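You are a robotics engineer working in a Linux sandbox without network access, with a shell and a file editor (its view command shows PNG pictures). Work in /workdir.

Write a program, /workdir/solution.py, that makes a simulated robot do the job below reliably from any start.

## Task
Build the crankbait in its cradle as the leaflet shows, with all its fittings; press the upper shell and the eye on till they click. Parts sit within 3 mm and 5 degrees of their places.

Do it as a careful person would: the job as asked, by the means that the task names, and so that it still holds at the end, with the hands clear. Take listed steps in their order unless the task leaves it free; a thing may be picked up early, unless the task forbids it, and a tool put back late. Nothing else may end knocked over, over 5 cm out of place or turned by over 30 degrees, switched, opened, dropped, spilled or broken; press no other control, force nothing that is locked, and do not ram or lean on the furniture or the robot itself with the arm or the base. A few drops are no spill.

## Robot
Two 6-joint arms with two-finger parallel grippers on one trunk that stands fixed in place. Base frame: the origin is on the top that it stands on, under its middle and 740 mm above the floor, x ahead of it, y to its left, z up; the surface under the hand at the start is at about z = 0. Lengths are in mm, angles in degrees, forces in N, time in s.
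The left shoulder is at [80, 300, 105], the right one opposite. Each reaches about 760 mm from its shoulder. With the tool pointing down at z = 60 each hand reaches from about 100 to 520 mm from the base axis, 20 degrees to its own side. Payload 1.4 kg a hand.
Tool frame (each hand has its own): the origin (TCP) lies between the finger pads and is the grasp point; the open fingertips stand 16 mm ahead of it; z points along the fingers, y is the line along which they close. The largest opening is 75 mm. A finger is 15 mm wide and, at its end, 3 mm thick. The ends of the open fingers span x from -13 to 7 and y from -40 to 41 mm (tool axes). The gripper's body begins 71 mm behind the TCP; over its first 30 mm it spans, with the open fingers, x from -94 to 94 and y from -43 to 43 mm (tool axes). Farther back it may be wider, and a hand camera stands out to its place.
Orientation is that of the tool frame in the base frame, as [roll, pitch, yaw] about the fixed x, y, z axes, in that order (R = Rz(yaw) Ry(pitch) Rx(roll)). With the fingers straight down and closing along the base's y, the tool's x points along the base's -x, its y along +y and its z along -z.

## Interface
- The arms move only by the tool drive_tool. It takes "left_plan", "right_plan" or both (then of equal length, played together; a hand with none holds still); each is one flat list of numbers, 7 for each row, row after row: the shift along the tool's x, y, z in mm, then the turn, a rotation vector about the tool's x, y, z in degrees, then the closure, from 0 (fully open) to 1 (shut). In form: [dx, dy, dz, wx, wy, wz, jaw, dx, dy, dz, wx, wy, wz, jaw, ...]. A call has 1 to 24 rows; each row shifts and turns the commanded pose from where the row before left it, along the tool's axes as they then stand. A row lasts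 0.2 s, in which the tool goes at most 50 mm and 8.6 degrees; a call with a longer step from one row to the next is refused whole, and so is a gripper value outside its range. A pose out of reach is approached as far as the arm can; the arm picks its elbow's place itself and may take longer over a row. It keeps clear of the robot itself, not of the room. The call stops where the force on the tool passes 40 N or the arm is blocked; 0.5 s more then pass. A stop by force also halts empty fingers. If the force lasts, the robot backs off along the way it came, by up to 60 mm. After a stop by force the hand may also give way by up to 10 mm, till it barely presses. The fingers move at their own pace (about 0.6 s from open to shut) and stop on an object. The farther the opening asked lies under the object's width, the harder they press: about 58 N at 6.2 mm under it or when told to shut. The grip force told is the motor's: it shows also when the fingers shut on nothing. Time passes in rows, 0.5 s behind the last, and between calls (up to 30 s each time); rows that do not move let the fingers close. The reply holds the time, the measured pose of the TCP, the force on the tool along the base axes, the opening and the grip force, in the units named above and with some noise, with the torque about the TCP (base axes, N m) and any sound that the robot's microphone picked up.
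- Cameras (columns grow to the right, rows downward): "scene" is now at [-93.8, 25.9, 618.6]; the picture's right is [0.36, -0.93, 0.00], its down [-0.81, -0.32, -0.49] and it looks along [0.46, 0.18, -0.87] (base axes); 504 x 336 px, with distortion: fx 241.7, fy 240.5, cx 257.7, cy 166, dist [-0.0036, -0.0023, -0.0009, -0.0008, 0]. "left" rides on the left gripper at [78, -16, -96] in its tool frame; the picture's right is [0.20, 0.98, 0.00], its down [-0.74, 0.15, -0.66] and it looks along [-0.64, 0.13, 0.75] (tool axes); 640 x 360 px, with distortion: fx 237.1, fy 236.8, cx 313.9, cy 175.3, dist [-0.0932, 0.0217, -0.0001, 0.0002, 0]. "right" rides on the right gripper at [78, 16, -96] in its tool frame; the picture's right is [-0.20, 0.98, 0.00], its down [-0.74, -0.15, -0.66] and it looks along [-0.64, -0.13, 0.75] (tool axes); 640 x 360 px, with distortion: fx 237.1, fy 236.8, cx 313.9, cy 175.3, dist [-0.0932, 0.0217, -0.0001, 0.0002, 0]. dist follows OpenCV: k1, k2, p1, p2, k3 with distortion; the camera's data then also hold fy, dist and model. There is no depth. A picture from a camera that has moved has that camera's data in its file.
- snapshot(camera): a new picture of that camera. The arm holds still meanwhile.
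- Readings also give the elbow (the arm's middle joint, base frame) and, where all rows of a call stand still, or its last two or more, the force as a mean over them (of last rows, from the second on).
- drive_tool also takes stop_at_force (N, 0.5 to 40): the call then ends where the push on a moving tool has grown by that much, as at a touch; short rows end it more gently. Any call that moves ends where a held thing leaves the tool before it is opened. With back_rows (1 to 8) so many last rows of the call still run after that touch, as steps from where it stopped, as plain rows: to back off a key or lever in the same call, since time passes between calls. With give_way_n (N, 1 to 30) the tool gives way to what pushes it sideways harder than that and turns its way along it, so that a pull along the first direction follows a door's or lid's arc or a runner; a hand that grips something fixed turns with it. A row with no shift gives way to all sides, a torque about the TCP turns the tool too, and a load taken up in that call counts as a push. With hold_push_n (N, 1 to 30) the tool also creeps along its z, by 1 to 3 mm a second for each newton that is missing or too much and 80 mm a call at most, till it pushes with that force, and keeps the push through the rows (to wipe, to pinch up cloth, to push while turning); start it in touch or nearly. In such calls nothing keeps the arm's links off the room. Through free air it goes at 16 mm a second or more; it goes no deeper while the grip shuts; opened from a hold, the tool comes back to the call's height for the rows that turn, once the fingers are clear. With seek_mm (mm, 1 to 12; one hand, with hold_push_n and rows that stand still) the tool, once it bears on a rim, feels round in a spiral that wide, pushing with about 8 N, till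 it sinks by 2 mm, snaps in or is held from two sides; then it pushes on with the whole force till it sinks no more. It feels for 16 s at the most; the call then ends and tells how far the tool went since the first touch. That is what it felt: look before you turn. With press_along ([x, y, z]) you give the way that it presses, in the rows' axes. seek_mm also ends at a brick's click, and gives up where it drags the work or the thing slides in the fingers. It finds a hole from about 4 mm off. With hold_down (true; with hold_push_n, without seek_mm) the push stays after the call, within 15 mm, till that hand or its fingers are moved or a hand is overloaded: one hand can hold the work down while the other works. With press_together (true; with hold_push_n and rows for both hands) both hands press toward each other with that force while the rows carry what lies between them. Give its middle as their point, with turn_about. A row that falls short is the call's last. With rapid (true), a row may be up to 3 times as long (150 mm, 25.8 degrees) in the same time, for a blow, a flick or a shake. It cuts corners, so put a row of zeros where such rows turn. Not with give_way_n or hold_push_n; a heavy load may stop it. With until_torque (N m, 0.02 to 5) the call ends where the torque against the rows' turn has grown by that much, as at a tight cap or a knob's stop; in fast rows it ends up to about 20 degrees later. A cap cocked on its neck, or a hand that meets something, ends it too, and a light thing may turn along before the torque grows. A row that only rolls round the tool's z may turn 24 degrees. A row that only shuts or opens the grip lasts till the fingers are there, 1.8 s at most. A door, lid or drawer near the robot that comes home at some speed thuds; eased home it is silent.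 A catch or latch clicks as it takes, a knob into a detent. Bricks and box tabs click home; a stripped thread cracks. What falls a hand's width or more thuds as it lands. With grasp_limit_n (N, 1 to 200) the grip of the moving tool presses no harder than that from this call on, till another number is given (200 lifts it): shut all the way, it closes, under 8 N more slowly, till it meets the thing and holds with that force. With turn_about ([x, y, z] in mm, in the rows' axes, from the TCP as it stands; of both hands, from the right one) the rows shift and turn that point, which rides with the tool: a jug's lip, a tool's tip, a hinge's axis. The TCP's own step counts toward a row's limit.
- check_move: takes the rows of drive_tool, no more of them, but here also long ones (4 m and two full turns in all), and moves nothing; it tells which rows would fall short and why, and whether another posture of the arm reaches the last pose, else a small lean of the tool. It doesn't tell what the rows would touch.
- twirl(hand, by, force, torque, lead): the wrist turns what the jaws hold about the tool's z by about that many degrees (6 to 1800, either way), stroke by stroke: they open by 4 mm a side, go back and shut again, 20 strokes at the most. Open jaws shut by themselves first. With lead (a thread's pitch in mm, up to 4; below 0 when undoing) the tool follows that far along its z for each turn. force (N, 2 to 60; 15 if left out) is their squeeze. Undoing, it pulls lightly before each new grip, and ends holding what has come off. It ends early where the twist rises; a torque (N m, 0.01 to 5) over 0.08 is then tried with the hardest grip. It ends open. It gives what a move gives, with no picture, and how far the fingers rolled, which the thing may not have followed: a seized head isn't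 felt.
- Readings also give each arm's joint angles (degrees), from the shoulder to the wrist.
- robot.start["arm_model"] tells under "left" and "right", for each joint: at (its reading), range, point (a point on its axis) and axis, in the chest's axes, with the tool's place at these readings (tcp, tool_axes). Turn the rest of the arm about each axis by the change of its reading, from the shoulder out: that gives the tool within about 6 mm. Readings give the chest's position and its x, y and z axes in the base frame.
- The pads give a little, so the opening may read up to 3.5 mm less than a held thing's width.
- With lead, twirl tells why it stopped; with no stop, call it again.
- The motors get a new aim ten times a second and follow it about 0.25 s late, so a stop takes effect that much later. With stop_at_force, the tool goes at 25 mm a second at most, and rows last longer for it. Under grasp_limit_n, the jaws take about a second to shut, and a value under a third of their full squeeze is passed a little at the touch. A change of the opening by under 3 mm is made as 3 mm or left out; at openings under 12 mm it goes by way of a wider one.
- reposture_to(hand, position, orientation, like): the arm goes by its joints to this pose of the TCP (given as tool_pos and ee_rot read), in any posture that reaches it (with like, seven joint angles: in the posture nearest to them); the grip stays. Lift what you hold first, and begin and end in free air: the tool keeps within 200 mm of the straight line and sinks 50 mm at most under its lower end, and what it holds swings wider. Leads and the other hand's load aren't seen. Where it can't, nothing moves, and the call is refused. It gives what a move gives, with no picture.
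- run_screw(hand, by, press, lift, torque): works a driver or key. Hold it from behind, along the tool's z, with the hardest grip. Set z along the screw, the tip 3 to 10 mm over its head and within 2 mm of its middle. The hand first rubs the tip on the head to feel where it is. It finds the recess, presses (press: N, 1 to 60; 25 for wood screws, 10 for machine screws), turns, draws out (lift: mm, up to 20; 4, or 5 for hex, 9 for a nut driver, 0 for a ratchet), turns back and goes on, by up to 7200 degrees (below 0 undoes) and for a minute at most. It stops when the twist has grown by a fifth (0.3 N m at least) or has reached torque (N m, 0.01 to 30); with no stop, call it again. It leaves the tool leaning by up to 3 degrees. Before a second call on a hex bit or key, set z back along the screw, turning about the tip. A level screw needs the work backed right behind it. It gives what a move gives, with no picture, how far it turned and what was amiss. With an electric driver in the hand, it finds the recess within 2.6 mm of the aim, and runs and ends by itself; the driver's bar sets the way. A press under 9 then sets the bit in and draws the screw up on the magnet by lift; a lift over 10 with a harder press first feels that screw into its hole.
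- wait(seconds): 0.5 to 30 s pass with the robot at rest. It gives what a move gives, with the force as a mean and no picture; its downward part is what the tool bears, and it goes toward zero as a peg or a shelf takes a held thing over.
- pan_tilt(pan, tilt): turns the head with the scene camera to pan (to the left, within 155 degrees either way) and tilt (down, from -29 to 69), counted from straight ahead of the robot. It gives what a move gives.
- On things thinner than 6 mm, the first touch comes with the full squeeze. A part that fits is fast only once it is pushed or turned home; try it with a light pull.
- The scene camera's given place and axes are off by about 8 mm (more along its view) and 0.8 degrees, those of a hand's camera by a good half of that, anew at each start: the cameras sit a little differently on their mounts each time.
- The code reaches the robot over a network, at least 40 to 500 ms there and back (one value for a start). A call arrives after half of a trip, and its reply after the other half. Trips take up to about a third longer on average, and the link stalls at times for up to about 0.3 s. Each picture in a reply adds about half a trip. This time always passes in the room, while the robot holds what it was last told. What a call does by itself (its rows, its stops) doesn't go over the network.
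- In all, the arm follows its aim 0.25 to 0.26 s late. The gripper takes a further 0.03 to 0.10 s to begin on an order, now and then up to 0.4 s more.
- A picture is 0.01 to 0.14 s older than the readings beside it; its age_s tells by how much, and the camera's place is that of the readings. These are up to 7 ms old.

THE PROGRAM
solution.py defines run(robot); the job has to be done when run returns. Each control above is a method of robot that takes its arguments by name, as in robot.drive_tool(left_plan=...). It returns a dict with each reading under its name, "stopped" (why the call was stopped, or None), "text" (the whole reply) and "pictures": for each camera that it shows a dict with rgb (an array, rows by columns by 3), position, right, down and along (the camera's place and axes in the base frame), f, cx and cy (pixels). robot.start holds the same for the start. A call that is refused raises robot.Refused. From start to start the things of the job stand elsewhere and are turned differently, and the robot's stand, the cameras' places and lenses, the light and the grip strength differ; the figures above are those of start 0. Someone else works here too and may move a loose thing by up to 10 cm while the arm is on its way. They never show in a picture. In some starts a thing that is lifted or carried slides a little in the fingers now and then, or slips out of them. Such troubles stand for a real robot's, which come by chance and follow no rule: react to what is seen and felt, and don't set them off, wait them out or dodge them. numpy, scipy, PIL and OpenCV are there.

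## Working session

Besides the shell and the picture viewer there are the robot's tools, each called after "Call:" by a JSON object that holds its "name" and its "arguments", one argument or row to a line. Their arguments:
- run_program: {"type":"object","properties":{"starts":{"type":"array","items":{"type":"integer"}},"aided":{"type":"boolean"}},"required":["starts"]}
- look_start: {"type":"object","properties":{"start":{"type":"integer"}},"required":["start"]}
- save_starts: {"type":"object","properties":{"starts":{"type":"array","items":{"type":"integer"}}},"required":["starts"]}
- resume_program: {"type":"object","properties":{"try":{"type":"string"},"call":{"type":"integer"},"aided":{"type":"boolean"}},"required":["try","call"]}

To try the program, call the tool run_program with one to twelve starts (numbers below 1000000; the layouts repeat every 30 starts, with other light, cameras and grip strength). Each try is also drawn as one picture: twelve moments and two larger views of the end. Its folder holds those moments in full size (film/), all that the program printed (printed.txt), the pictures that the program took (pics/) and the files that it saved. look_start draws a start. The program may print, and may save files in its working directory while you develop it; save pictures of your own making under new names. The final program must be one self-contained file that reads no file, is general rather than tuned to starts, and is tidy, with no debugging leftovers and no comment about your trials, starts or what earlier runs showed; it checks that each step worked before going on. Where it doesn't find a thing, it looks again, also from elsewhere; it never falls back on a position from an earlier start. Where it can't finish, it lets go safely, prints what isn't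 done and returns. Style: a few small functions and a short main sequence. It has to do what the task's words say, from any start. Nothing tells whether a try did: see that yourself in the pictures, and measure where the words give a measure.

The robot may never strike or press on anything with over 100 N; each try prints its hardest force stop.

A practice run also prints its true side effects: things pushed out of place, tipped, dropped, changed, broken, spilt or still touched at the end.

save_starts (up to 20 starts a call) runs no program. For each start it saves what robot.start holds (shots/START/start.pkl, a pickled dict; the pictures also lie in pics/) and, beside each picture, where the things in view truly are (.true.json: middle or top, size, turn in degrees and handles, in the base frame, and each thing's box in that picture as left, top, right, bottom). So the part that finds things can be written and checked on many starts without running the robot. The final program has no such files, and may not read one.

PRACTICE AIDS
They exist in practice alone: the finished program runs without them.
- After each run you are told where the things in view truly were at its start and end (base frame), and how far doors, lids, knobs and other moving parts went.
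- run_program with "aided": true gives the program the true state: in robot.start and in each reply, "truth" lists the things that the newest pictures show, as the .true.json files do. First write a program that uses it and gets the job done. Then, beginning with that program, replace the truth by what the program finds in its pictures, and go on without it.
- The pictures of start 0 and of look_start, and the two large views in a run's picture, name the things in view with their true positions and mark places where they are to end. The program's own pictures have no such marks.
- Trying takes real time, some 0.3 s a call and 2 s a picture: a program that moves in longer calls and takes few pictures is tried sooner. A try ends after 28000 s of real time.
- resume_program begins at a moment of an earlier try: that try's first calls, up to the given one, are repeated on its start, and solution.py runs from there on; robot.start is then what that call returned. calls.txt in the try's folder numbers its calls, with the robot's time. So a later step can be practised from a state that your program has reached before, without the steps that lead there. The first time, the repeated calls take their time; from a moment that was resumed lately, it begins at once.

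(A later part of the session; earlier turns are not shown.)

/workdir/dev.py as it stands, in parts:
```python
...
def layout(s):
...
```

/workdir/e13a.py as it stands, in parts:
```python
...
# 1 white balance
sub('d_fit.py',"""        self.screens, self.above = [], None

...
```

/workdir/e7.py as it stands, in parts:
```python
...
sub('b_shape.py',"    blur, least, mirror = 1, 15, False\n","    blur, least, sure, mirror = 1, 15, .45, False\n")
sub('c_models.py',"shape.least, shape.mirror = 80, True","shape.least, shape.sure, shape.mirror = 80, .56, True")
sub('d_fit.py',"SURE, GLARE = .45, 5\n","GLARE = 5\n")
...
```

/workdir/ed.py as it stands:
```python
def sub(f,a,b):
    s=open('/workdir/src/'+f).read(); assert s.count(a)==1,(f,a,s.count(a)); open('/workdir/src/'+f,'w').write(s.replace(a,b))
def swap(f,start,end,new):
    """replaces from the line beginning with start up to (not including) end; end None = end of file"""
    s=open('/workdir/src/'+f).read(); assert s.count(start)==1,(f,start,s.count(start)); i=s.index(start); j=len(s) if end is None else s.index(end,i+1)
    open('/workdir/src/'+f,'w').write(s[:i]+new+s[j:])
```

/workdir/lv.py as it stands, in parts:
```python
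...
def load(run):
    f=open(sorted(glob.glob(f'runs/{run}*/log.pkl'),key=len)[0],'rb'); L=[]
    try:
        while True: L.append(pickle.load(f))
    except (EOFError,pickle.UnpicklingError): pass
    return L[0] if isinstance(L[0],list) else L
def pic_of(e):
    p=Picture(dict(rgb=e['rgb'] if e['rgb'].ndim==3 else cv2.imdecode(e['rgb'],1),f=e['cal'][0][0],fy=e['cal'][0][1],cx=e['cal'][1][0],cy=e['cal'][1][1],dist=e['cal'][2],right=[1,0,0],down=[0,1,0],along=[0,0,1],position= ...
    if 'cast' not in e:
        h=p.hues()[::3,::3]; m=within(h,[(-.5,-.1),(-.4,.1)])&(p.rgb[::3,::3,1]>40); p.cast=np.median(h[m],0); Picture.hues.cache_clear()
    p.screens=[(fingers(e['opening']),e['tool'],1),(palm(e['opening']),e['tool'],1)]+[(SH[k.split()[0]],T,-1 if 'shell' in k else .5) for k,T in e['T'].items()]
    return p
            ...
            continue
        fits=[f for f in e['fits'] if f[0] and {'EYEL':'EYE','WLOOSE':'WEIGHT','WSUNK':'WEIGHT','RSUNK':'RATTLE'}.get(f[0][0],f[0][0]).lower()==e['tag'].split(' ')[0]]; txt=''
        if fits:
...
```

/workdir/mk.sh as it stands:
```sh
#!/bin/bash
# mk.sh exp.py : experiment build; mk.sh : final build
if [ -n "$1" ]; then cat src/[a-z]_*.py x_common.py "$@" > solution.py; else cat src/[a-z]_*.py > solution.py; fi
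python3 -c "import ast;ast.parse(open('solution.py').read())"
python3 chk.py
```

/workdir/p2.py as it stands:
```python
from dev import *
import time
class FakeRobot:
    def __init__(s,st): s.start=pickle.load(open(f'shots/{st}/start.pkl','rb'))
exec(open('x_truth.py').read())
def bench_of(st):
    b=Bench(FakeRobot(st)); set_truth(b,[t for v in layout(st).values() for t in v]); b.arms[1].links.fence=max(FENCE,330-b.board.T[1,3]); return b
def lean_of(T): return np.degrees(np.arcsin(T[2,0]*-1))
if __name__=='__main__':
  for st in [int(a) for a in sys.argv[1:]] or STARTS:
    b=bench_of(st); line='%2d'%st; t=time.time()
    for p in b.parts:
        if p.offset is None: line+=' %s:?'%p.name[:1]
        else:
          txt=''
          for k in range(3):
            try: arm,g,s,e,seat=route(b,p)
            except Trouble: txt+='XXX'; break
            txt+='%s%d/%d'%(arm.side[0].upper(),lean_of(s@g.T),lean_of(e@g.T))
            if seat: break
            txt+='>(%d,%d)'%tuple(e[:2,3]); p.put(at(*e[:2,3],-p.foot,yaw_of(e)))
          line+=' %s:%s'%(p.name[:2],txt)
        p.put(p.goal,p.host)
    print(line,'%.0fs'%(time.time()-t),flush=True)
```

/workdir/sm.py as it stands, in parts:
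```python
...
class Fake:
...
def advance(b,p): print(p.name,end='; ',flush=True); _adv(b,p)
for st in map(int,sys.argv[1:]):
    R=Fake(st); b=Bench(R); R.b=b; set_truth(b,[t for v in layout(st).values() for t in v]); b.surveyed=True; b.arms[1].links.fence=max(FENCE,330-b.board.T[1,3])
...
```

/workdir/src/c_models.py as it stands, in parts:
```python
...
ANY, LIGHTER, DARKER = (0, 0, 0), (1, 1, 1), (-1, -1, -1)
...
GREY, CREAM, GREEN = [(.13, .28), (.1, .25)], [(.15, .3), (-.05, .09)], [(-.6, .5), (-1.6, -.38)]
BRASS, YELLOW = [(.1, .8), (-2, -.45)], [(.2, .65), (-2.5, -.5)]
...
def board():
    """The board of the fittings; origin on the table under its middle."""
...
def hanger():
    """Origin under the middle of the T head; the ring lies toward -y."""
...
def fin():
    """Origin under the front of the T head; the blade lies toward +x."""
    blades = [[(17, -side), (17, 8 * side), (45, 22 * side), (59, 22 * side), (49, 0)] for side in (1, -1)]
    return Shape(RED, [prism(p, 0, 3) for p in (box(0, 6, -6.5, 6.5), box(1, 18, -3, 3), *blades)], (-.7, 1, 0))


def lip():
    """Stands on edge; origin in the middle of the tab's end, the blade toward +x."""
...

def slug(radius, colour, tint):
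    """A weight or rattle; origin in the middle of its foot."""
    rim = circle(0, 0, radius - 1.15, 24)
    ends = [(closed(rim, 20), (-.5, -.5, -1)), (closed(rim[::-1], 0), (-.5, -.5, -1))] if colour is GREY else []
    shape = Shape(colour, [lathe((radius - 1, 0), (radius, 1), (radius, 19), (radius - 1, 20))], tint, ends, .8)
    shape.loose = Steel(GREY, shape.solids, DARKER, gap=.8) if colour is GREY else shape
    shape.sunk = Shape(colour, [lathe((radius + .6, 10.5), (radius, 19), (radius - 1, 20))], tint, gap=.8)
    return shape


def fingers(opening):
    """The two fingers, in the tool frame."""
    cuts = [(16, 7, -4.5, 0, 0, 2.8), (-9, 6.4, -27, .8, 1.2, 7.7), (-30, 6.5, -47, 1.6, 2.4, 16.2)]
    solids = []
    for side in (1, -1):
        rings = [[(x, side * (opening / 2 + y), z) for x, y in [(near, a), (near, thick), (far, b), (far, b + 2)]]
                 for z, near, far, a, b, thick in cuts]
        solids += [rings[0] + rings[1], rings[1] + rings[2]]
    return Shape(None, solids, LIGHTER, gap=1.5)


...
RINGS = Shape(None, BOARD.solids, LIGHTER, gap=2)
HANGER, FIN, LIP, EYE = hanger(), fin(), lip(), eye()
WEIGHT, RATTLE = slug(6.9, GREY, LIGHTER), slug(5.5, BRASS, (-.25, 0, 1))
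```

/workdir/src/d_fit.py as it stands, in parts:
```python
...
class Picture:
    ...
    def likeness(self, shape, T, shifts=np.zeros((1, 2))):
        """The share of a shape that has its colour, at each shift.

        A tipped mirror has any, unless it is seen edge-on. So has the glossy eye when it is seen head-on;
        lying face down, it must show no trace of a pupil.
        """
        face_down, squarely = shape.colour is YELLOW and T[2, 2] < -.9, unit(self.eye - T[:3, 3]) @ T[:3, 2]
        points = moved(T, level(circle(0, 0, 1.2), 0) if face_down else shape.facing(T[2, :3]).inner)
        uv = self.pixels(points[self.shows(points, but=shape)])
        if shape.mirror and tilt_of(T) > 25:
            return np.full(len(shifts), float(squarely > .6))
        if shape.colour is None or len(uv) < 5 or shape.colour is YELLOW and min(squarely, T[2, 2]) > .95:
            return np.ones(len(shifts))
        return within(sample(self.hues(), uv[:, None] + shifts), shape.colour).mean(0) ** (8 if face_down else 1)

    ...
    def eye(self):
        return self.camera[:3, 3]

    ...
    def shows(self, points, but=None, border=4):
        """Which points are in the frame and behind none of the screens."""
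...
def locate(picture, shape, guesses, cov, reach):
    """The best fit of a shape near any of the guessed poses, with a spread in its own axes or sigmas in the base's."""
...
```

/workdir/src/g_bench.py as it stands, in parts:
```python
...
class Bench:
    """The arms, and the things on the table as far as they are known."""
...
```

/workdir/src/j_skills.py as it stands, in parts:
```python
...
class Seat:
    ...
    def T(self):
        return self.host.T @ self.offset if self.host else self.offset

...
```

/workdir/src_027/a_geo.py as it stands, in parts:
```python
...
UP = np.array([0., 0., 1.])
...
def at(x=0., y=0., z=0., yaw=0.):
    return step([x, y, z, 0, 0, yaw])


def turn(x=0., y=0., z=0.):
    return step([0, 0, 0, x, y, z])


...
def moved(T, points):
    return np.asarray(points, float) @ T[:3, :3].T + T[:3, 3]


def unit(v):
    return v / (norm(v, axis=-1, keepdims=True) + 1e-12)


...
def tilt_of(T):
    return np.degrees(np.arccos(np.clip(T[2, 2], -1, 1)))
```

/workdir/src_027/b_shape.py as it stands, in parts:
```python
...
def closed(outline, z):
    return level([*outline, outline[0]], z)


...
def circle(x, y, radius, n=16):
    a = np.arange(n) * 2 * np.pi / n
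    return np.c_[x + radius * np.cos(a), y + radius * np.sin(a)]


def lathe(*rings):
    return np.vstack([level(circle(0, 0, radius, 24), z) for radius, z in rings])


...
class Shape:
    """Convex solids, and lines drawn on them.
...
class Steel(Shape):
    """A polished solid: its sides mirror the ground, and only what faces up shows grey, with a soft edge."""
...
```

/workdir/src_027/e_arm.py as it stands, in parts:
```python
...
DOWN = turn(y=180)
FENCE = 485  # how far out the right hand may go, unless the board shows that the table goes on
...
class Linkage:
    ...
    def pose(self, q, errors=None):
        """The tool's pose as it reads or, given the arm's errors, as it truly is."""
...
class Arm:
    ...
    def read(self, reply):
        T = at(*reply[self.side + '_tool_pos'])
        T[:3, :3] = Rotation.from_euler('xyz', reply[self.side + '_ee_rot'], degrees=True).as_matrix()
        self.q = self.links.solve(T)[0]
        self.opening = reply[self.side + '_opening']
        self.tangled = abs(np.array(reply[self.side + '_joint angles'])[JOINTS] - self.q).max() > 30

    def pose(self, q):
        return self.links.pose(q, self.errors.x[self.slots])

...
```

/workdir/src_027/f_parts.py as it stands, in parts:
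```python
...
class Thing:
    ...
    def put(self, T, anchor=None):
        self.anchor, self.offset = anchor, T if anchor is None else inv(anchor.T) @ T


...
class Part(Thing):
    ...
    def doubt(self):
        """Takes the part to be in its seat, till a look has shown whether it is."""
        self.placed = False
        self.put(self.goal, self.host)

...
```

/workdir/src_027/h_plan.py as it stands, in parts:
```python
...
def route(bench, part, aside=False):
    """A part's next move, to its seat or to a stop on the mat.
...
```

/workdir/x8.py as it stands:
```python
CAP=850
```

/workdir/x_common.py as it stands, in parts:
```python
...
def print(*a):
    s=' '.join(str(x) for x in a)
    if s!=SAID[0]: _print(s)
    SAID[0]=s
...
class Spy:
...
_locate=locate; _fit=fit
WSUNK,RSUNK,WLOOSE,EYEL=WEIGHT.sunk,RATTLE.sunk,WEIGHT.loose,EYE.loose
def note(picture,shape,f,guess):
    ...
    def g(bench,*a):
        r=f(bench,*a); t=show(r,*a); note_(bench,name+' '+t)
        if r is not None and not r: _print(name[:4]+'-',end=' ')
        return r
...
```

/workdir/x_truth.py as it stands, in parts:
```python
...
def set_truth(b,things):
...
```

```bash
cd /workdir && python - <<'E'
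from ed import *
s=open('src/b_shape.py').read()
s+='''

class Brass(Shape):
    """A polished slug: seen end-on, it mirrors the camera's light, and only that bright disc shows."""

    def __init__(self, *args, ends, **options):
        super().__init__(*args, **options)
        self.discs = Shape(None, self.solids, lines=[(end, (-1, -1, 0)) for end in ends])

    def edges(self, eye):
        return self.discs.edges(eye) if abs(unit(eye)[2]) > .975 else super().edges(eye)
'''
open('src/b_shape.py','w').write(s)
swap('c_models.py',"def slug(radius, colour, tint):","def fingers",'''def slug(radius, sides):
    """The body of a weight or rattle, what shows of it in its pocket, and its ends; origin in the middle of its foot."""
    rim, top = circle(0, 0, radius - 1.13, sides), [(radius, 19), (radius - 1, 20)]
    body, sunk = lathe((radius - 1, 0), (radius, 1), *top), lathe((radius + .6, 10.5), *top)
    return [body], [sunk], [closed(rim, 20), closed(rim[::-1], 0)]


def weight():
    body, sunk, ends = slug(6.9, 24)
    shape = Shape(GREY, body, LIGHTER, [(end, (-.5, -.5, -1)) for end in ends], .8)
    shape.loose, shape.sunk = Steel(GREY, body, DARKER, gap=.8), Shape(GREY, sunk, LIGHTER, gap=.8)
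    return shape


def rattle():
    (body, sunk, ends), tint = slug(5.5, 64), (-.25, 0, 1)
    shape, loose = (Brass(BRASS, body, tint, gap=.8, ends=ends) for _ in range(2))
    shape.loose, shape.sunk, loose.least = loose, Shape(BRASS, sunk, tint, gap=.8), 60
    return shape


''')
sub('c_models.py',"""HANGER, FIN, LIP, EYE = hanger(), fin(), lip(), eye()
WEIGHT, RATTLE = slug(6.9, GREY, LIGHTER), slug(5.5, BRASS, (-.25, 0, 1))""","WEIGHT, RATTLE, HANGER, FIN, LIP, EYE = weight(), rattle(), hanger(), fin(), lip(), eye()")
sub('d_fit.py',"""        A tipped mirror has any, unless it is seen edge-on. So has the glossy eye when it is seen head-on;
        lying face down, it must show no trace of a pupil.
""","""        A tipped mirror has any, unless it is seen edge-on. So has what is glossy when it is seen head-on.
        The eye, lying face down, must show no trace of a pupil.
""")
sub('d_fit.py',"""        if shape.colour is None or len(uv) < 5 or shape.colour is YELLOW and min(squarely, T[2, 2]) > .95:
""","""        glaring = min(squarely, T[2, 2]) > .95 if shape.colour is YELLOW else abs(squarely) > .975
        if shape.colour is None or len(uv) < 5 or glaring and shape.kind == 'glossy':
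""")
E
grep -n "RATTLE" src/*.py x_*.py lv.py iv.py | head -20
sed -i "s/WSUNK,RSUNK,WLOOSE,EYEL=WEIGHT.sunk,RATTLE.sunk,WEIGHT.loose,EYE.loose/WSUNK,RSUNK,WLOOSE,EYEL,RLOOSE=WEIGHT.sunk,RATTLE.sunk,WEIGHT.loose,EYE.loose,RATTLE.loose/" x_common.py lv.py; sed -i "s/'RSUNK':'RATTLE'/'RSUNK':'RATTLE','RLOOSE':'RATTLE'/" lv.py; grep -n "WLOOSE" *.py | cut -c1-150
cat > t21.py <<'E'
from lv import *
R=[]
for run,e in pickle.load(open('rattles.pkl','rb')):
    p=pic_of(e); T=e['T'][e['tag']]; p.screens=[s for s in p.screens if s[0] is not RATTLE]
    sq=unit(p.eye-T[:3,3])@T[:3,2]
    if tilt_of(T)>10: continue
    f=locate(p,RATTLE.loose,[T],(4,4,.3,.1,.1,2),12); g=locate(p,RATTLE.loose,[T],(5,5,5,6,6,8),16)
    h=locate(p,RATTLE.loose,[T@at(20,5)],(4,4,.3,.1,.1,2),6)
    R.append([sq,f.score,g.score,h.score,f.count,tilt_of(g.T),abs(g.T[2,3]-T[2,3])])
R=np.array(R)
for a,b in[(0,.8),(.8,.9),(.9,.95),(.95,.97),(.97,.98),(.98,.99),(.99,.995),(.995,1)]:
    k=(R[:,0]>a)&(R[:,0]<=b); print(a,k.sum(),'mean',R[k,1:].mean(0),'p10',np.percentile(R[k,1:5],10,axis=0),'min',R[k,1:5].min(0),'max',R[k,3].max().round(2),R[k,5:].max(0))
E
python t21.py
```

```text
src/c_models.py:151:WEIGHT, RATTLE, HANGER, FIN, LIP, EYE = weight(), rattle(), hanger(), fin(), lip(), eye()
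src/f_parts.py:78:        self.slug, self.shell = shape in (WEIGHT, RATTLE), shape in (LOWER, UPPER)
src/f_parts.py:152:             enumerate(zip(POCKETS, 2 * [('weight', WEIGHT)] + 2 * [('rattle', RATTLE)]))]
src/i_find.py:8:LEEWAY = {LOWER: (2, 1.6, 3, 3, .5), WEIGHT: (2.5, 4, 20, 1, .8), RATTLE: (2.5, 4, 20, 1, .8),
x_common.py:43:WSUNK,RSUNK,WLOOSE,EYEL=WEIGHT.sunk,RATTLE.sunk,WEIGHT.loose,EYE.loose
lv.py:3:SH={'cradle':CRADLE,'board':BOARD,'lower':LOWER,'upper':UPPER,'weight':WEIGHT,'rattle':RATTLE,'hanger':HANGER,'lip':LIP,'fin':FIN,'eye':EYE}
lv.py:4:exec(open('x_truth.py').read()); WSUNK,RSUNK,WLOOSE,EYEL=WEIGHT.sunk,RATTLE.sunk,WEIGHT.loose,EYE.loose
lv.py:29:        fits=[f for f in e['fits'] if f[0] and {'EYEL':'EYE','WLOOSE':'WEIGHT','WSUNK':'WEIGHT','RSUNK':'RATTLE'}.get(f[0][0],f[0][0]).lower()==e['tag'].split(' ')[0]]; txt=''
lv.py:4:exec(open('x_truth.py').read()); WSUNK,RSUNK,WLOOSE,EYEL,RLOOSE=WEIGHT.sunk,RATTLE.sunk,WEIGHT.loose,EYE.loose,RATTLE.loose
lv.py:29:        fits=[f for f in e['fits'] if f[0] and {'EYEL':'EYE','WLOOSE':'WEIGHT','WSUNK':'WEIGHT','RSUNK':'RATTLE','RLOOSE':'RATTLE'}.get(f[0][
sol_026.py:2063:WSUNK,RSUNK,WLOOSE=WEIGHT.sunk,RATTLE.sunk,WEIGHT.loose
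sol_027.py:2072:WSUNK,RSUNK,WLOOSE,EYEL=WEIGHT.sunk,RATTLE.sunk,WEIGHT.loose,EYE.loose
solution.py:2072:WSUNK,RSUNK,WLOOSE,EYEL=WEIGHT.sunk,RATTLE.sunk,WEIGHT.loose,EYE.loose
x_common.py:43:WSUNK,RSUNK,WLOOSE,EYEL,RLOOSE=WEIGHT.sunk,RATTLE.sunk,WEIGHT.loose,EYE.loose,RATTLE.loose
0 60 mean [ 0.84  0.88  0.11 92.28  2.28  1.88] p10 [ 0.69  0.77  0.   91.  ] min [ 0.2  0.5  0.  75. ] max 0.44 [7.78 7.71]
0.8 43 mean [ 0.85  0.9   0.13 92.    2.07  1.3 ] p10 [ 0.64  0.74  0.   92.  ] min [ 0.53  0.62  0.   92.  ] max 0.38 [8.99 4.84]
0.9 52 mean [ 0.89  0.91  0.09 91.77  1.62  1.31] p10 [ 0.69  0.79  0.   92.  ] min [ 0.5   0.61  0.   80.  ] max 0.4 [6.56 2.55]
0.95 68 mean [ 0.87  0.9   0.01 91.56  1.37  1.71] p10 [ 0.75  0.78  0.   92.  ] min [ 0.58  0.49  0.   81.  ] max 0.28 [5.45 3.87]
0.97 30 mean [ 0.95  0.95  0.04 77.83  2.08  1.44] p10 [ 0.84  0.84  0.   64.  ] min [ 0.69  0.7   0.   64.  ] max 0.23 [10.09  3.59]
0.98 40 mean [ 0.99  0.99  0.04 63.6   1.91  0.45] p10 [ 1.  1.  0. 64.] min [ 0.8  0.8  0.  48. ] max 0.3 [5.72 1.58]
0.99 39 mean [ 0.99  0.99  0.14 63.62  1.63  0.31] p10 [ 1.  1.  0. 64.] min [ 0.82  0.82  0.   49.  ] max 0.35 [4.8  0.75]
0.995 24 mean [ 1.    1.    0.14 64.    1.67  0.32] p10 [ 1.    1.    0.03 64.  ] min [ 1.    1.    0.01 64.  ] max 0.39 [4.11 0.74]
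```

```bash
cd /workdir && cat > t22.py <<'E'
src=open('sm.py').read(); exec(src.split("for st in map")[0])
for st in map(int,sys.argv[1:]):
  for where in('board',(200,-20),(250,300),(330,-330)):
    R=Fake(st); b=Bench(R); R.b=b; set_truth(b,[t for v in layout(st).values() for t in v]); b.surveyed=True; b.arms[1].links.fence=max(FENCE,330-b.board.T[1,3])
    for p in b.parts[:-1]: p.doubt(); p.placed=True
    e=b.parts[-1]; T=b.board.T@at(15,10,20)@turn(x=180) if where=='board' else at(*where,8)@turn(x=180)
    out=[]
    for k in range(5):
        e.put(T); e.flat=True
        try: arm,grip,pose,end,seat=route(b,e)
        except Trouble as t: out.append(str(t)); break
        W=pose@grip.T; E=end@grip.T
        out.append('%s lean %.0f->%.0f tilt %.0f at %s %s'%(arm.side[0],tilt_of(W@DOWN),tilt_of(E@DOWN),tilt_of(end),end[:2,3].round(),'SEAT' if seat else ''))
        if seat: break
        e.put(end); t=tilt_of(end); rest=0 if t<35 else 90 if t<125 else 180
        ax=unit(np.cross(end[:3,2],UP)) if 1<t<179 else UP*0
        T=at(*e.middle)@turn(*(ax*(t-rest)))@at(*-e.middle)@end; T=at(z=-moved(T,EYE.corners)[:,2].min())@T
    print(st,where,out)
E
timeout 550 python t22.py 15 3 2>&1 | tail -12
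```

```text
15 board ['l lean 45->31 tilt 104 at [250.  30.] ', 'l lean 33->41 tilt 16 at [160. -60.] ', 'l lean 10->10 tilt 0 at [426.  85.] SEAT']
15 (200, -20) ['l lean 45->31 tilt 104 at [250.  30.] ', 'l lean 33->41 tilt 16 at [160. -60.] ', 'l lean 10->10 tilt 0 at [426.  85.] SEAT']
15 (250, 300) ['l lean 45->31 tilt 104 at [250.  30.] ', 'l lean 33->41 tilt 16 at [160. -60.] ', 'l lean 10->10 tilt 0 at [426.  85.] SEAT']
15 (330, -330) ['r lean 45->31 tilt 104 at [280.  60.] ', 'l lean 45->29 tilt 16 at [190.   0.] ', 'l lean 10->10 tilt 0 at [426.  85.] SEAT']
3 board ['r lean 45->31 tilt 104 at [ 190. -120.] ', 'l lean 45->29 tilt 16 at [190.   0.] ', 'l lean 10->10 tilt 0 at [283. -31.] SEAT']
3 (200, -20) ['r lean 45->31 tilt 104 at [ 190. -120.] ', 'l lean 45->29 tilt 16 at [190.   0.] ', 'l lean 10->10 tilt 0 at [283. -31.] SEAT']
3 (250, 300) ['r lean 45->31 tilt 104 at [ 190. -120.] ', 'l lean 45->29 tilt 16 at [190.   0.] ', 'l lean 10->10 tilt 0 at [283. -31.] SEAT']
3 (330, -330) ['no hand can move the eye']
```

```bash
cd /workdir && (timeout 280 python sm.py 7 2>&1 | tail -3 | cut -c1-400); ./mk.sh x8.py; cp -r src src_028; cp solution.py sol_028.py; python -c "import ast;ast.parse(open('solution.py').read())"; awk 'length>120' src/*.py | head
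```

```text
lower shell; lower shell; weight 1; rp0.0 weight 1; weight 2; weight 2; rattle 1; rattle 1; lower shell; rattle 1; rattle 1; rattle 2; rattle 2; hanger 1; hanger 1; hanger 2; rp0.0 hanger 2; lip; rp0.0 lip; fin; rp0.0 fin; upper shell; rp0.0 upper shell; eye; rp0.0 eye; rp0.0 
 7 252 fence 485 parked room 12.786738417256927 [ 305.76 -389.26  544.18]
    """The body of a weight or rattle, what shows of it in its pocket, and its ends; origin in the middle of its foot."""
```

```bash
cd /workdir && python - <<'E'
from ed import *
sub('c_models.py',"The body of a weight or rattle, what shows of it in its pocket, and its ends; origin in the middle of its foot.","A slug's body, what shows of it in its pocket, and its ends; origin in the middle of its foot.")
E
./mk.sh x8.py; rm -r src_028; cp -r src src_028; cp solution.py sol_028.py
```

```text
(no output)
```

Call:
{"name": "run_program", "arguments": {
  "starts": [120,121,122,123,130,131,144,146,135,133,132,127],
  "aided": true
}}

```text
start 120: the program ran to its end; ended at 1087 s after 521 calls; force stops 0; side effects: none; picture: runs/028_start120/film.png
truly, at the start (base frame, mm): lure cradle middle [301.0, 139.0, 11.0], turned -46.0 degrees; lower lure shell middle [231.0, 495.0, 19.0], turned 2.0 degrees; ballast weight middle [384.0, -183.0, 22.0], turned 37.0 degrees; rattle capsule middle [368.0, -96.0, 22.0], turned -30.0 degrees; hook hanger middle [303.0, -32.0, 23.0], turned -91.0 degrees; ballast weight middle [474.0, 10.0, 7.0], turned 156.0 degrees; rattle capsule middle [345.0, -185.0, 22.0], turned -15.0 degrees; hook hanger middle [302.0, -81.0, 23.0], turned -91.0 degrees; diving lip middle [371.0, -48.0, 26.0], turned -91.0 degrees; tail fin middle [303.0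, -148.0, 23.0], turned -91.0 degrees; upper lure shell middle [409.0, 503.0, 23.0], turned 58.0 degrees; lure eye middle [373.0, -144.0, 22.0], turned -91.0 degrees; lure shell board middle [348.0, 464.0, 9.0], turned -98.0 degrees; lure fittings board middle [364.0, -99.0, 11.0], turned -91.0 degrees; leaflet middle [595.0, 114.0, 133.0], turned -88.0 degrees; blue t-shirt middle [354.0, 687.0, 30.0], its own corners (two of the hem, then the upper outer ends) [[388.0, 800.0, 3.0], [296.0, 692.0, 2.0], [311.0, 678.0, 14.0], [429.0, 726.0, 1.0]], the middle of its top edge [325.0, 624.0, 5.0], 19% lying open
truly, at the end (base frame, mm): lure cradle middle [301.0, 139.0, 11.0], turned -46.0 degrees; lower lure shell middle [294.0, 148.0, 20.0], turned -47.0 degrees; hook hanger middle [261.0, 143.0, 22.0], turned -46.0 degrees; hook hanger middle [294.0, 115.0, 22.0], turned -46.0 degrees; diving lip middle [224.0, 180.0, 24.0], turned 179.0 degrees; tail fin middle [359.0, 79.0, 22.0], turned -47.0 degrees; upper lure shell middle [294.0, 148.0, 31.0], turned -47.0 degrees; lure eye middle [255.0, 194.0, 40.0], turned 3.0 degrees
#62 lower shell; #94 weight 1; #129 weight 2; aside #186 rattle 1; #224 rattle 2; work- #314 hanger 1; #338 hanger 2; #365 lip; aside #415 fin; #441 upper shell;   #479  heard: snap
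#480 eye;   #519  heard: snap
#521 cpu 226 rss ['297']

start 121: the program ran to its end; ended at 1057 s after 478 calls; force stops 0; side effects: none; picture: runs/028_start121/film.png
truly, at the start (base frame, mm): lure cradle middle [360.0, -94.0, 11.0], turned -21.0 degrees; lower lure shell middle [162.0, 161.0, 19.0], turned -152.0 degrees; ballast weight middle [360.0, -420.0, 10.0], turned 92.0 degrees; rattle capsule middle [455.0, -332.0, 22.0], turned -152.0 degrees; hook hanger middle [294.0, -224.0, 23.0], turned -90.0 degrees; ballast weight middle [404.0, -393.0, 10.0], turned -161.0 degrees; rattle capsule middle [387.0, -288.0, 22.0], turned -112.0 degrees; hook hanger middle [294.0, -274.0, 23.0], turned -90.0 degrees; diving lip middle [362.0, -239.0, 26.0], turned -90.0 degrees; tail fin middle [296.0, -341.0, 23.0], turned -90.0 degrees; upper lure shell middle [368.0, 320.0, 19.0], turned 146.0 degrees; lure eye middle [366.0, -335.0, 22.0], turned -90.0 degrees; lure fittings board middle [356.0, -290.0, 11.0], turned -90.0 degrees; lure shell board middle [278.0, 243.0, 9.0], turned -78.0 degrees; blue t-shirt middle [354.0, 487.0, 30.0], its own corners (two of the hem, then the upper outer ends) [[388.0, 600.0, 3.0], [296.0, 492.0, 2.0], [311.0, 478.0, 14.0], [429.0, 526.0, 1.0]], the middle of its top edge [325.0, 424.0, 5.0], 19% lying open; leaflet middle [619.0, -95.0, 133.0], turned -87.0 degrees
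truly, at the end (base frame, mm): lure cradle middle [360.0, -94.0, 11.0], turned -21.0 degrees; lower lure shell middle [348.0, -90.0, 20.0], turned -20.0 degrees; ballast weight middle [321.0, -78.0, 23.0], turned 148.0 degrees; rattle capsule middle [364.0, -92.0, 23.0], turned 93.0 degrees; hook hanger middle [321.0, -109.0, 22.0], turned -20.0 degrees; ballast weight middle [342.0, -86.0, 23.0], turned -121.0 degrees; rattle capsule middle [384.0, -99.0, 23.0], turned 76.0 degrees; hook hanger middle [364.0, -119.0, 22.0], turned -19.0 degrees; diving lip middle [274.0, -90.0, 24.0], turned -155.0 degrees; tail fin middle [437.0, -122.0, 22.0], turned -21.0 degrees; upper lure shell middle [348.0, -90.0, 31.0], turned -20.0 degrees
#70 lower shell; #113 weight 1; #147 weight 2; #180 rattle 1; #214 rattle 2; #253 hanger 1; #278 hanger 2; #305 lip; #333 fin; #363 upper shell; aside   #436  heard: snap
#437 eye;   #476  heard: snap
#478 cpu 221 rss ['290']

start 122: the program ran to its end; ended at 1148 s after 467 calls; force stops 0; side effects: none; picture: runs/028_start122/film.png
truly, at the start (base frame, mm): lure cradle middle [316.0, 188.0, 11.0], turned -117.0 degrees; lower lure shell middle [424.0, 496.0, 24.0], turned 75.0 degrees; ballast weight middle [376.0, -116.0, 22.0], turned -157.0 degrees; rattle capsule middle [417.0, 14.0, 10.0], turned 39.0 degrees; hook hanger middle [259.0, -65.0, 23.0], turned -89.0 degrees; ballast weight middle [349.0, -130.0, 22.0], turned -98.0 degrees; rattle capsule middle [468.0, -188.0, 10.0], turned 28.0 degrees; hook hanger middle [260.0, -115.0, 23.0], turned -89.0 degrees; diving lip middle [328.0, -79.0, 26.0], turned -89.0 degrees; tail fin middle [264.0, -182.0, 23.0], turned -89.0 degrees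; upper lure shell middle [520.0, 481.0, 15.0], turned 69.0 degrees; lure shell board middle [394.0, 448.0, 9.0], turned -103.0 degrees; lure fittings board middle [323.0, -130.0, 11.0], turned -89.0 degrees; leaflet middle [605.0, 64.0, 133.0], turned -87.0 degrees; blue t-shirt middle [354.0, 687.0, 30.0], its own corners (two of the hem, then the upper outer ends) [[388.0, 800.0, 3.0], [296.0, 692.0, 2.0], [311.0, 678.0, 14.0], [429.0, 726.0, 1.0]], the middle of its top edge [325.0, 624.0, 5.0], 19% lying open
truly, at the end (base frame, mm): lure cradle middle [316.0, 188.0, 11.0], turned -117.0 degrees; lower lure shell middle [322.0, 199.0, 20.0], turned -116.0 degrees; hook hanger middle [305.0, 229.0, 22.0], turned -116.0 degrees; hook hanger middle [291.0, 187.0, 22.0], turned -116.0 degrees; diving lip middle [328.0, 274.0, 24.0], turned 109.0 degrees; tail fin middle [280.0, 114.0, 22.0], turned -115.0 degrees; upper lure shell middle [322.0, 199.0, 31.0], turned -116.0 degrees; lure eye middle [352.0, 251.0, 40.0], turned 97.0 degrees
#60 lower shell; #94 weight 1; work- #147 weight 2; #184 rattle 1; #223 rattle 2; #262 hanger 1; #288 hanger 2; #314 lip; #345 fin; hook- #385 upper shell;   #425  heard: snap
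#426 eye;   #465  heard: snap
#467 cpu 190 rss ['286']

start 123: the program ran to its end; ended at 1125 s after 514 calls; force stops 0; side effects: none; picture: runs/028_start123/film.png
truly, at the start (base frame, mm): lure cradle middle [354.0, -40.0, 11.0], turned -4.0 degrees; lower lure shell middle [149.0, 185.0, 22.0], turned -86.0 degrees; ballast weight middle [231.0, -311.0, 10.0], turned -148.0 degrees; rattle capsule middle [450.0, -390.0, 10.0], turned 90.0 degrees; hook hanger middle [319.0, -178.0, 23.0], turned -96.0 degrees; ballast weight middle [354.0, -202.0, 22.0], turned 48.0 degrees; rattle capsule middle [441.0, -253.0, 22.0], turned -84.0 degrees; hook hanger middle [314.0, -228.0, 23.0], turned -96.0 degrees; diving lip middle [385.0, -200.0, 26.0], turned -96.0 degrees; tail fin middle [309.0, -294.0, 23.0], turned -96.0 degrees; upper lure shell middle [345.0, 208.0, 23.0], turned 109.0 degrees; lure eye middle [379.0, -296.0, 22.0], turned -96.0 degrees; lure fittings board middle [374.0, -250.0, 11.0], turned -96.0 degrees; lure shell board middle [264.0, 216.0, 9.0], turned -113.0 degrees; blue t-shirt middle [354.0, 487.0, 30.0], its own corners (two of the hem, then the upper outer ends) [[388.0, 600.0, 3.0], [296.0, 492.0, 2.0], [311.0, 478.0, 14.0], [429.0, 526.0, 1.0]], the middle of its top edge [325.0, 424.0, 5.0], 19% lying open; leaflet middle [614.0, -121.0, 133.0], turned -91.0 degrees
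truly, at the end (base frame, mm): lure cradle middle [354.0, -40.0, 11.0], turned -4.0 degrees; lower lure shell middle [343.0, -39.0, 20.0], turned -3.0 degrees; ballast weight middle [312.0, -35.0, 23.0], turned 74.0 degrees; rattle capsule middle [358.0, -36.0, 23.0], turned 3.0 degrees; hook hanger middle [322.0, -64.0, 22.0], turned -3.0 degrees; ballast weight middle [335.0, -37.0, 23.0], turned 1.0 degrees; rattle capsule middle [379.0, -38.0, 23.0], turned -51.0 degrees; hook hanger middle [365.0, -62.0, 22.0], turned -4.0 degrees; diving lip middle [270.0, -62.0, 24.0], turned -138.0 degrees; tail fin middle [436.0, -44.0, 22.0], turned -3.0 degrees; upper lure shell middle [343.0, -39.0, 31.0], turned -3.0 degrees; lure eye middle [283.0, -31.0, 40.0], turned 134.0 degrees
#59 lower shell; #99 weight 1; #140 weight 2; #211 rattle 1; work- #259 rattle 2; #295 hanger 1; #320 hanger 2; #345 lip; #373 fin; #397 upper shell; aside   #470  heard: snap
#471 eye;   #511  heard: snap
#513 cpu 246 rss ['291']

start 130: the program ran to its end; ended at 1396 s after 572 calls; force stops 0; side effects: none; picture: runs/028_start130/film.png
truly, at the start (base frame, mm): lure cradle middle [329.0, 202.0, 11.0], turned -169.0 degrees; lower lure shell middle [126.0, 475.0, 17.0], turned 72.0 degrees; ballast weight middle [199.0, -28.0, 10.0], turned 83.0 degrees; rattle capsule middle [426.0, -112.0, 10.0], turned -13.0 degrees; hook hanger middle [244.0, 26.0, 23.0], turned -90.0 degrees; ballast weight middle [191.0, 15.0, 10.0], turned -106.0 degrees; rattle capsule middle [396.0, -28.0, 22.0], turned 63.0 degrees; hook hanger middle [244.0, -24.0, 23.0], turned -90.0 degrees; diving lip middle [312.0, 11.0, 26.0], turned -90.0 degrees; tail fin middle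 [246.0, -91.0, 23.0], turned -90.0 degrees; upper lure shell middle [347.0, 449.0, 19.0], turned 100.0 degrees; leaflet middle [576.0, 220.0, 133.0], turned -90.0 degrees; lure shell board middle [250.0, 478.0, 9.0], turned -86.0 degrees; lure fittings board middle [306.0, -40.0, 11.0], turned -90.0 degrees
truly, at the end (base frame, mm): lure cradle middle [329.0, 202.0, 11.0], turned -169.0 degrees; lower lure shell middle [340.0, 204.0, 20.0], turned -168.0 degrees; hook hanger middle [353.0, 235.0, 22.0], turned -167.0 degrees; hook hanger middle [312.0, 221.0, 22.0], turned -168.0 degrees; diving lip middle [404.0, 246.0, 24.0], turned 56.0 degrees; tail fin middle [248.0, 184.0, 22.0], turned -169.0 degrees; upper lure shell middle [340.0, 204.0, 31.0], turned -168.0 degrees; lure eye middle [400.0, 213.0, 40.0], turned 107.0 degrees
  #60  (right hand): the arm was blocked (forearm
#65 lower shell; aside the fingers did not get down to the lower shell; trying again
aside   #131  (right hand): the arm was blocked (forearm
the right arm was stopped on its way; trying again
#172 weight 1; #207 weight 2; #241 rattle 1; #287 rattle 2; #320 hanger 1; seat- #360 hanger 2; #390 lip; #417 fin; #447 upper shell; work-   #507  heard: snap
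#508 eye; pres- pres-   #570  heard: snap
#572 cpu 217 rss ['270']

start 131: the program ran to its end; ended at 1632 s after 660 calls; force stops 0; side effects: none; picture: runs/028_start131/film.png
truly, at the start (base frame, mm): lure cradle middle [336.0, 149.0, 11.0], turned 0.0 degrees; lower lure shell middle [270.0, 478.0, 15.0], turned 101.0 degrees; ballast weight middle [333.0, -12.0, 10.0], turned -179.0 degrees; rattle capsule middle [378.0, -71.0, 22.0], turned 156.0 degrees; ballast weight middle [228.0, -67.0, 7.0], turned 79.0 degrees; rattle capsule middle [483.0, -97.0, 10.0], turned -139.0 degrees; hook hanger middle [280.0, -87.0, 23.0], turned -99.0 degrees; diving lip middle [353.0, -62.0, 26.0], turned -99.0 degrees; tail fin middle [273.0, -153.0, 23.0], turned -99.0 degrees; upper lure shell middle [508.0, 490.0, 17.0], turned 107.0 degrees; lure eye middle [343.0, -158.0, 22.0], turned -99.0 degrees; lure shell board middle [399.0, 461.0, 9.0], turned -91.0 degrees; lure fittings board middle [339.0, -112.0, 11.0], turned -99.0 degrees; leaflet middle [621.0, 170.0, 133.0], turned -92.0 degrees; blue t-shirt middle [354.0, 687.0, 30.0], its own corners (two of the hem, then the upper outer ends) [[388.0, 800.0, 3.0], [296.0, 692.0, 2.0], [311.0, 678.0, 14.0], [429.0, 726.0, 1.0]], the middle of its top edge [325.0, 624.0, 5.0], 19% lying open
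truly, at the end (base frame, mm): lure cradle middle [336.0, 149.0, 11.0], turned 0.0 degrees; lower lure shell middle [323.0, 149.0, 20.0], turned 1.0 degrees; diving lip middle [254.0, 121.0, 24.0], turned -132.0 degrees; tail fin middle [417.0, 151.0, 22.0], turned 0.0 degrees; upper lure shell middle [508.0, 490.0, 17.0], turned 107.0 degrees
#67 lower shell; #137 weight 1; #173 weight 2; the weight 2 is not where it was; trying again
#268 rattle 1; #307 rattle 2; #376 hanger 1; the hanger 1 is not where it was; trying again
#414 hanger 2; hook- hook- #463 lip; #493 fin; #518 upper shell; no fingertip gets there; trying again
#615 lower shell; #623 upper shell; Stopped: the upper shell would not go in. Not done: upper shell, eye
#660 cpu 555 rss ['297']

start 144: the program ran to its end; ended at 904 s after 461 calls; force stops 0; side effects: none; picture: runs/028_start144/film.png
truly, at the start (base frame, mm): lure cradle middle [322.0, 142.0, 11.0], turned 95.0 degrees; lower lure shell middle [177.0, 282.0, 10.0], turned -83.0 degrees; ballast weight middle [143.0, -61.0, 10.0], turned 37.0 degrees; hook hanger middle [194.0, -24.0, 23.0], turned -90.0 degrees; ballast weight middle [304.0, -88.0, 22.0], turned -166.0 degrees; rattle capsule middle [376.0, -33.0, 10.0], turned 9.0 degrees; hook hanger middle [194.0, -74.0, 23.0], turned -90.0 degrees; diving lip middle [262.0, -39.0, 26.0], turned -90.0 degrees; tail fin middle [196.0, -141.0, 23.0], turned -90.0 degrees; upper lure shell middle [276.0, 470.0, 22.0], turned 105.0 degrees; lure shell board middle [273.0, 420.0, 9.0], turned -72.0 degrees; leaflet middle [527.0, 71.0, 133.0], turned -89.0 degrees; lure fittings board middle [256.0, -90.0, 11.0], turned -90.0 degrees; blue t-shirt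 middle [254.0, 687.0, 30.0], its own corners (two of the hem, then the upper outer ends) [[288.0, 800.0, 3.0], [196.0, 692.0, 2.0], [211.0, 678.0, 14.0], [329.0, 726.0, 1.0]], the middle of its top edge [225.0, 624.0, 5.0], 19% lying open
truly, at the end (base frame, mm): lure cradle middle [322.0, 142.0, 11.0], turned 95.0 degrees; lower lure shell middle [323.0, 129.0, 20.0], turned 95.0 degrees; hook hanger middle [351.0, 113.0, 22.0], turned 95.0 degrees; hook hanger middle [343.0, 155.0, 22.0], turned 95.0 degrees; diving lip middle [357.0, 62.0, 24.0], turned -39.0 degrees; tail fin middle [314.0, 223.0, 22.0], turned 96.0 degrees; upper lure shell middle [323.0, 129.0, 31.0], turned 95.0 degrees
#64 lower shell; #101 weight 1; #139 weight 2; #176 rattle 1; #215 rattle 2; #248 hanger 1; #274 hanger 2; #300 lip; #326 fin; #363 upper shell; work-   #420  heard: snap
#421 eye;   #458  heard: snap
#461 cpu 168 rss ['245']

start 146: the program ran to its end; ended at 1052 s after 451 calls; force stops 0; side effects: none; picture: runs/028_start146/film.png
truly, at the start (base frame, mm): lure cradle middle [276.0, 199.0, 11.0], turned -13.0 degrees; lower lure shell middle [257.0, 358.0, 24.0], turned 174.0 degrees; ballast weight middle [272.0, -45.0, 22.0], turned 3.0 degrees; ballast weight middle [180.0, -77.0, 10.0], turned -29.0 degrees; diving lip middle [302.0, -35.0, 26.0], turned -99.0 degrees; tail fin middle [221.0, -125.0, 23.0], turned -99.0 degrees; upper lure shell middle [409.0, 391.0, 24.0], turned -74.0 degrees; lure shell board middle [331.0, 415.0, 9.0], turned -77.0 degrees; leaflet middle [580.0, 179.0, 133.0], turned -91.0 degrees; lure fittings board middle [288.0, -84.0, 11.0], turned -99.0 degrees; blue t-shirt middle [304.0,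 687.0, 30.0], its own corners (two of the hem, then the upper outer ends) [[338.0, 800.0, 3.0], [246.0, 692.0, 2.0], [261.0, 678.0, 14.0], [379.0, 726.0, 1.0]], the middle of its top edge [275.0, 624.0, 5.0], 19% lying open
truly, at the end (base frame, mm): lure cradle middle [276.0, 199.0, 11.0], turned -13.0 degrees; lower lure shell middle [264.0, 202.0, 20.0], turned -13.0 degrees; hook hanger middle [240.0, 180.0, 22.0], turned -12.0 degrees; hook hanger middle [282.0, 175.0, 22.0], turned -12.0 degrees; diving lip middle [188.0, 190.0, 24.0], turned -147.0 degrees; tail fin middle [356.0, 182.0, 22.0], turned -12.0 degrees; upper lure shell middle [264.0, 202.0, 31.0], turned -12.0 degrees; lure eye middle [206.0, 219.0, 40.0], turned 79.0 degrees
#61 lower shell; aside #118 weight 1; #154 weight 2; #184 rattle 1; #220 rattle 2; #258 hanger 1; #282 hanger 2; #307 lip; #332 fin; #357 upper shell; work-   #412  heard: snap
#413 eye;   #449  heard: snap
#451 cpu 187 rss ['272']

start 135: the program ran to its end; ended at 1157 s after 494 calls; force stops 0; side effects: none; picture: runs/028_start135/film.png
truly, at the start (base frame, mm): lure cradle middle [382.0, 142.0, 11.0], turned 131.0 degrees; lower lure shell middle [154.0, 411.0, 16.0], turned -97.0 degrees; ballast weight middle [472.0, -118.0, 10.0], turned 177.0 degrees; rattle capsule middle [386.0, -74.0, 22.0], turned -63.0 degrees; hook hanger middle [272.0, -47.0, 23.0], turned -107.0 degrees; ballast weight middle [428.0, -85.0, 22.0], turned 168.0 degrees; rattle capsule middle [357.0, -135.0, 22.0], turned -48.0 degrees; hook hanger middle [258.0, -95.0, 23.0], turned -107.0 degrees; diving lip middle [333.0, -81.0, 26.0], turned -107.0 degrees; tail fin middle [241.0, -160.0,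 23.0], turned -107.0 degrees; upper lure shell middle [348.0, 495.0, 23.0], turned 64.0 degrees; lure fittings board middle [313.0, -129.0, 11.0], turned -107.0 degrees; lure shell board middle [274.0, 452.0, 9.0], turned -95.0 degrees; leaflet middle [625.0, 147.0, 133.0], turned -92.0 degrees; blue t-shirt middle [354.0, 687.0, 30.0], its own corners (two of the hem, then the upper outer ends) [[388.0, 800.0, 3.0], [296.0, 692.0, 2.0], [311.0, 678.0, 14.0], [429.0, 726.0, 1.0]], the middle of its top edge [325.0, 624.0, 5.0], 19% lying open
truly, at the end (base frame, mm): lure cradle middle [382.0, 142.0, 11.0], turned 131.0 degrees; lower lure shell middle [390.0, 134.0, 20.0], turned 131.0 degrees; diving lip middle [456.0, 98.0, 24.0], turned -6.0 degrees; tail fin middle [327.0, 204.0, 22.0], turned 131.0 degrees; upper lure shell middle [390.0, 134.0, 31.0], turned 132.0 degrees; lure eye middle [427.0, 86.0, 40.0], turned -87.0 degrees
#61 lower shell; #96 weight 1; #130 weight 2; #179 rattle 1; #212 rattle 2; #248 hanger 1; hook- #284 hanger 2; #311 lip; #336 fin; aside #383 upper shell; aside   #454  heard: snap
#455 eye;   #492  heard: snap
#494 cpu 207 rss ['289']

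start 133: the program ran to its end; ended at 1116 s after 556 calls; force stops 0; side effects: none; picture: runs/028_start133/film.png
truly, at the start (base frame, mm): lure cradle middle [292.0, 168.0, 11.0], turned -52.0 degrees; lower lure shell middle [161.0, 548.0, 10.0], turned -108.0 degrees; ballast weight middle [469.0, -120.0, 10.0], turned 115.0 degrees; rattle capsule middle [391.0, -66.0, 22.0], turned 133.0 degrees; hook hanger middle [275.0, -11.0, 23.0], turned -103.0 degrees; ballast weight middle [479.0, -45.0, 10.0], turned 100.0 degrees; rattle capsule middle [214.0, -15.0, 5.0], turned 78.0 degrees; hook hanger middle [264.0, -60.0, 23.0], turned -103.0 degrees; diving lip middle [338.0, -41.0, 26.0], turned -103.0 degrees; tail fin middle [251.0, -125.0, 23.0], turned -103.0 degrees; upper lure shell middle [381.0, 461.0, 18.0], turned 113.0 degrees; lure eye middle [321.0, -135.0, 22.0], turned -103.0 degrees; leaflet middle [614.0, 199.0, 133.0], turned -88.0 degrees; lure shell board middle [263.0, 450.0, 9.0], turned -111.0 degrees; lure fittings board middle [321.0, -89.0, 11.0], turned -103.0 degrees; blue t-shirt middle [354.0, 687.0, 30.0], its own corners (two of the hem, then the upper outer ends) [[388.0, 800.0, 3.0], [296.0, 692.0, 2.0], [311.0, 678.0, 14.0], [429.0, 726.0, 1.0]], the middle of its top edge [325.0, 624.0, 5.0], 19% lying open
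truly, at the end (base frame, mm): lure cradle middle [292.0, 168.0, 11.0], turned -52.0 degrees; lower lure shell middle [285.0, 177.0, 20.0], turned -51.0 degrees; hook hanger middle [252.0, 175.0, 22.0], turned -51.0 degrees; hook hanger middle [283.0, 144.0, 22.0], turned -51.0 degrees; diving lip middle [219.0, 214.0, 24.0], turned 175.0 degrees; tail fin middle [344.0, 104.0, 22.0], turned -51.0 degrees; upper lure shell middle [285.0, 177.0, 31.0], turned -51.0 degrees; lure eye middle [250.0, 226.0, 40.0], turned 101.0 degrees
#64 lower shell; aside #121 weight 1; work- work- #189 weight 2; #231 rattle 1; #264 rattle 2; aside work- #332 hanger 1; hook- hook- #374 hanger 2; #400 lip; #426 fin; #449 upper shell; work-   #506  heard: snap
#507 eye; work-   #554  heard: snap
#556 cpu 234 rss ['307']

start 132: the program ran to its end; ended at 1372 s after 564 calls; force stops 0; side effects: none; picture: runs/028_start132/film.png
truly, at the start (base frame, mm): lure cradle middle [287.0, 136.0, 11.0], turned 3.0 degrees; lower lure shell middle [309.0, 461.0, 22.0], turned -157.0 degrees; ballast weight middle [407.0, -159.0, 7.0], turned -176.0 degrees; hook hanger middle [311.0, 4.0, 23.0], turned -82.0 degrees; ballast weight middle [483.0, 15.0, 10.0], turned -146.0 degrees; rattle capsule middle [481.0, -86.0, 22.0], turned -135.0 degrees; hook hanger middle [319.0, -46.0, 23.0], turned -82.0 degrees; diving lip middle [381.0, -1.0, 26.0], turned -82.0 degrees; tail fin middle [331.0, -111.0, 23.0], turned -82.0 degrees; upper lure shell middle [516.0, 482.0, 18.0], turned 166.0 degrees; lure eye middle [399.0, -96.0, 22.0], turned -82.0 degrees; lure shell board middle [408.0, 455.0, 9.0], turned -89.0 degrees; leaflet middle [621.0, 186.0, 133.0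], turned -90.0 degrees; lure fittings board middle [383.0, -53.0, 11.0], turned -82.0 degrees; blue t-shirt middle [354.0, 687.0, 30.0], its own corners (two of the hem, then the upper outer ends) [[388.0, 800.0, 3.0], [296.0, 692.0, 2.0], [311.0, 678.0, 14.0], [429.0, 726.0, 1.0]], the middle of its top edge [325.0, 624.0, 5.0], 19% lying open
truly, at the end (base frame, mm): lure cradle middle [287.0, 136.0, 11.0], turned 3.0 degrees; lower lure shell middle [275.0, 135.0, 20.0], turned 4.0 degrees; hook hanger middle [258.0, 107.0, 22.0], turned 3.0 degrees; hook hanger middle [300.0, 115.0, 22.0], turned 4.0 degrees; diving lip middle [207.0, 103.0, 24.0], turned -128.0 degrees; tail fin middle [369.0, 142.0, 22.0], turned 5.0 degrees; upper lure shell middle [275.0, 135.0, 31.0], turned 4.0 degrees; lure eye middle [215.0, 135.0, 40.0], turned -174.0 degrees
#63 lower shell; #99 weight 1; #134 weight 2; #173 rattle 1; seat- seat- the rattle 1 is not where it was; trying again
the left arm does not reach there; trying again
#292 rattle 2; #330 hanger 1; #356 hanger 2; #383 lip; #413 fin; #444 upper shell; aside   #519  heard: snap
#520 eye;   #562  heard: snap
#564 cpu 264 rss ['296']

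start 127: the program ran to its end; ended at 1468 s after 683 calls; force stops 0; side effects: none; picture: runs/028_start127/film.png
truly, at the start (base frame, mm): lure cradle middle [277.0, 186.0, 11.0], turned 0.0 degrees; lower lure shell middle [313.0, 498.0, 17.0], turned -13.0 degrees; ballast weight middle [335.0, -208.0, 22.0], turned -55.0 degrees; ballast weight middle [421.0, -102.0, 10.0], turned -48.0 degrees; rattle capsule middle [385.0, -82.0, 10.0], turned -153.0 degrees; hook hanger middle [274.0, -109.0, 23.0], turned -122.0 degrees; diving lip middle [351.0, -115.0, 26.0], turned -122.0 degrees; tail fin middle [242.0, -167.0, 23.0], turned -122.0 degrees; upper lure shell middle [328.0, 336.0, 24.0], turned 81.0 degrees; lure shell board middle [309.0, 391.0, 9.0], turned -99.0 degrees; lure fittings board middle [319.0, -155.0, 11.0], turned -122.0 degrees; leaflet middle [578.0, 119.0, 133.0], turned -89.0 degrees; blue t-shirt middle [304.0, 637.0, 30.0], its own corners (two of the hem, then the upper outer ends) [[338.0, 750.0, 3.0], [246.0, 642.0, 2.0], [261.0, 628.0, 14.0], [379.0, 676.0, 1.0]], the middle of its top edge [275.0, 574.0, 5.0], 19% lying open
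truly, at the end (base frame, mm): lure cradle middle [277.0, 186.0, 11.0], turned 0.0 degrees; lower lure shell middle [266.0, 186.0, 20.0], turned -1.0 degrees; diving lip middle [194.0, 156.0, 24.0], turned -131.0 degrees; tail fin middle [360.0, 186.0, 22.0], turned 0.0 degrees; upper lure shell middle [266.0, 186.0, 31.0], turned -1.0 degrees; lure eye middle [151.0, 268.0, 6.0], turned 8.0 degrees
#57 lower shell; #89 weight 1; work- work- #146 weight 2; #180 rattle 1; the rattle 1 is not where it was; trying again
#231 rattle 2; work- #281 hanger 1; hook- #323 hanger 2; #348 lip; #375 fin; #407 upper shell; work- work-   #467  heard: snap
#468 eye; pres- pres- pres- the left arm was stopped on its way; trying again
no fingertip gets there; trying again
the left arm was stopped on its way; trying again
no fingertip gets there; trying again
the left arm was stopped on its way; trying again
no fingertip gets there; trying again
#637 upper shell; #637 eye; the left arm was stopped on its way; trying again
no fingertip gets there; trying again
the left arm was stopped on its way; trying again
no fingertip gets there; trying again
Stopped: the eye would not go in. Not done: eye
#683 cpu 316 rss ['329']
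```

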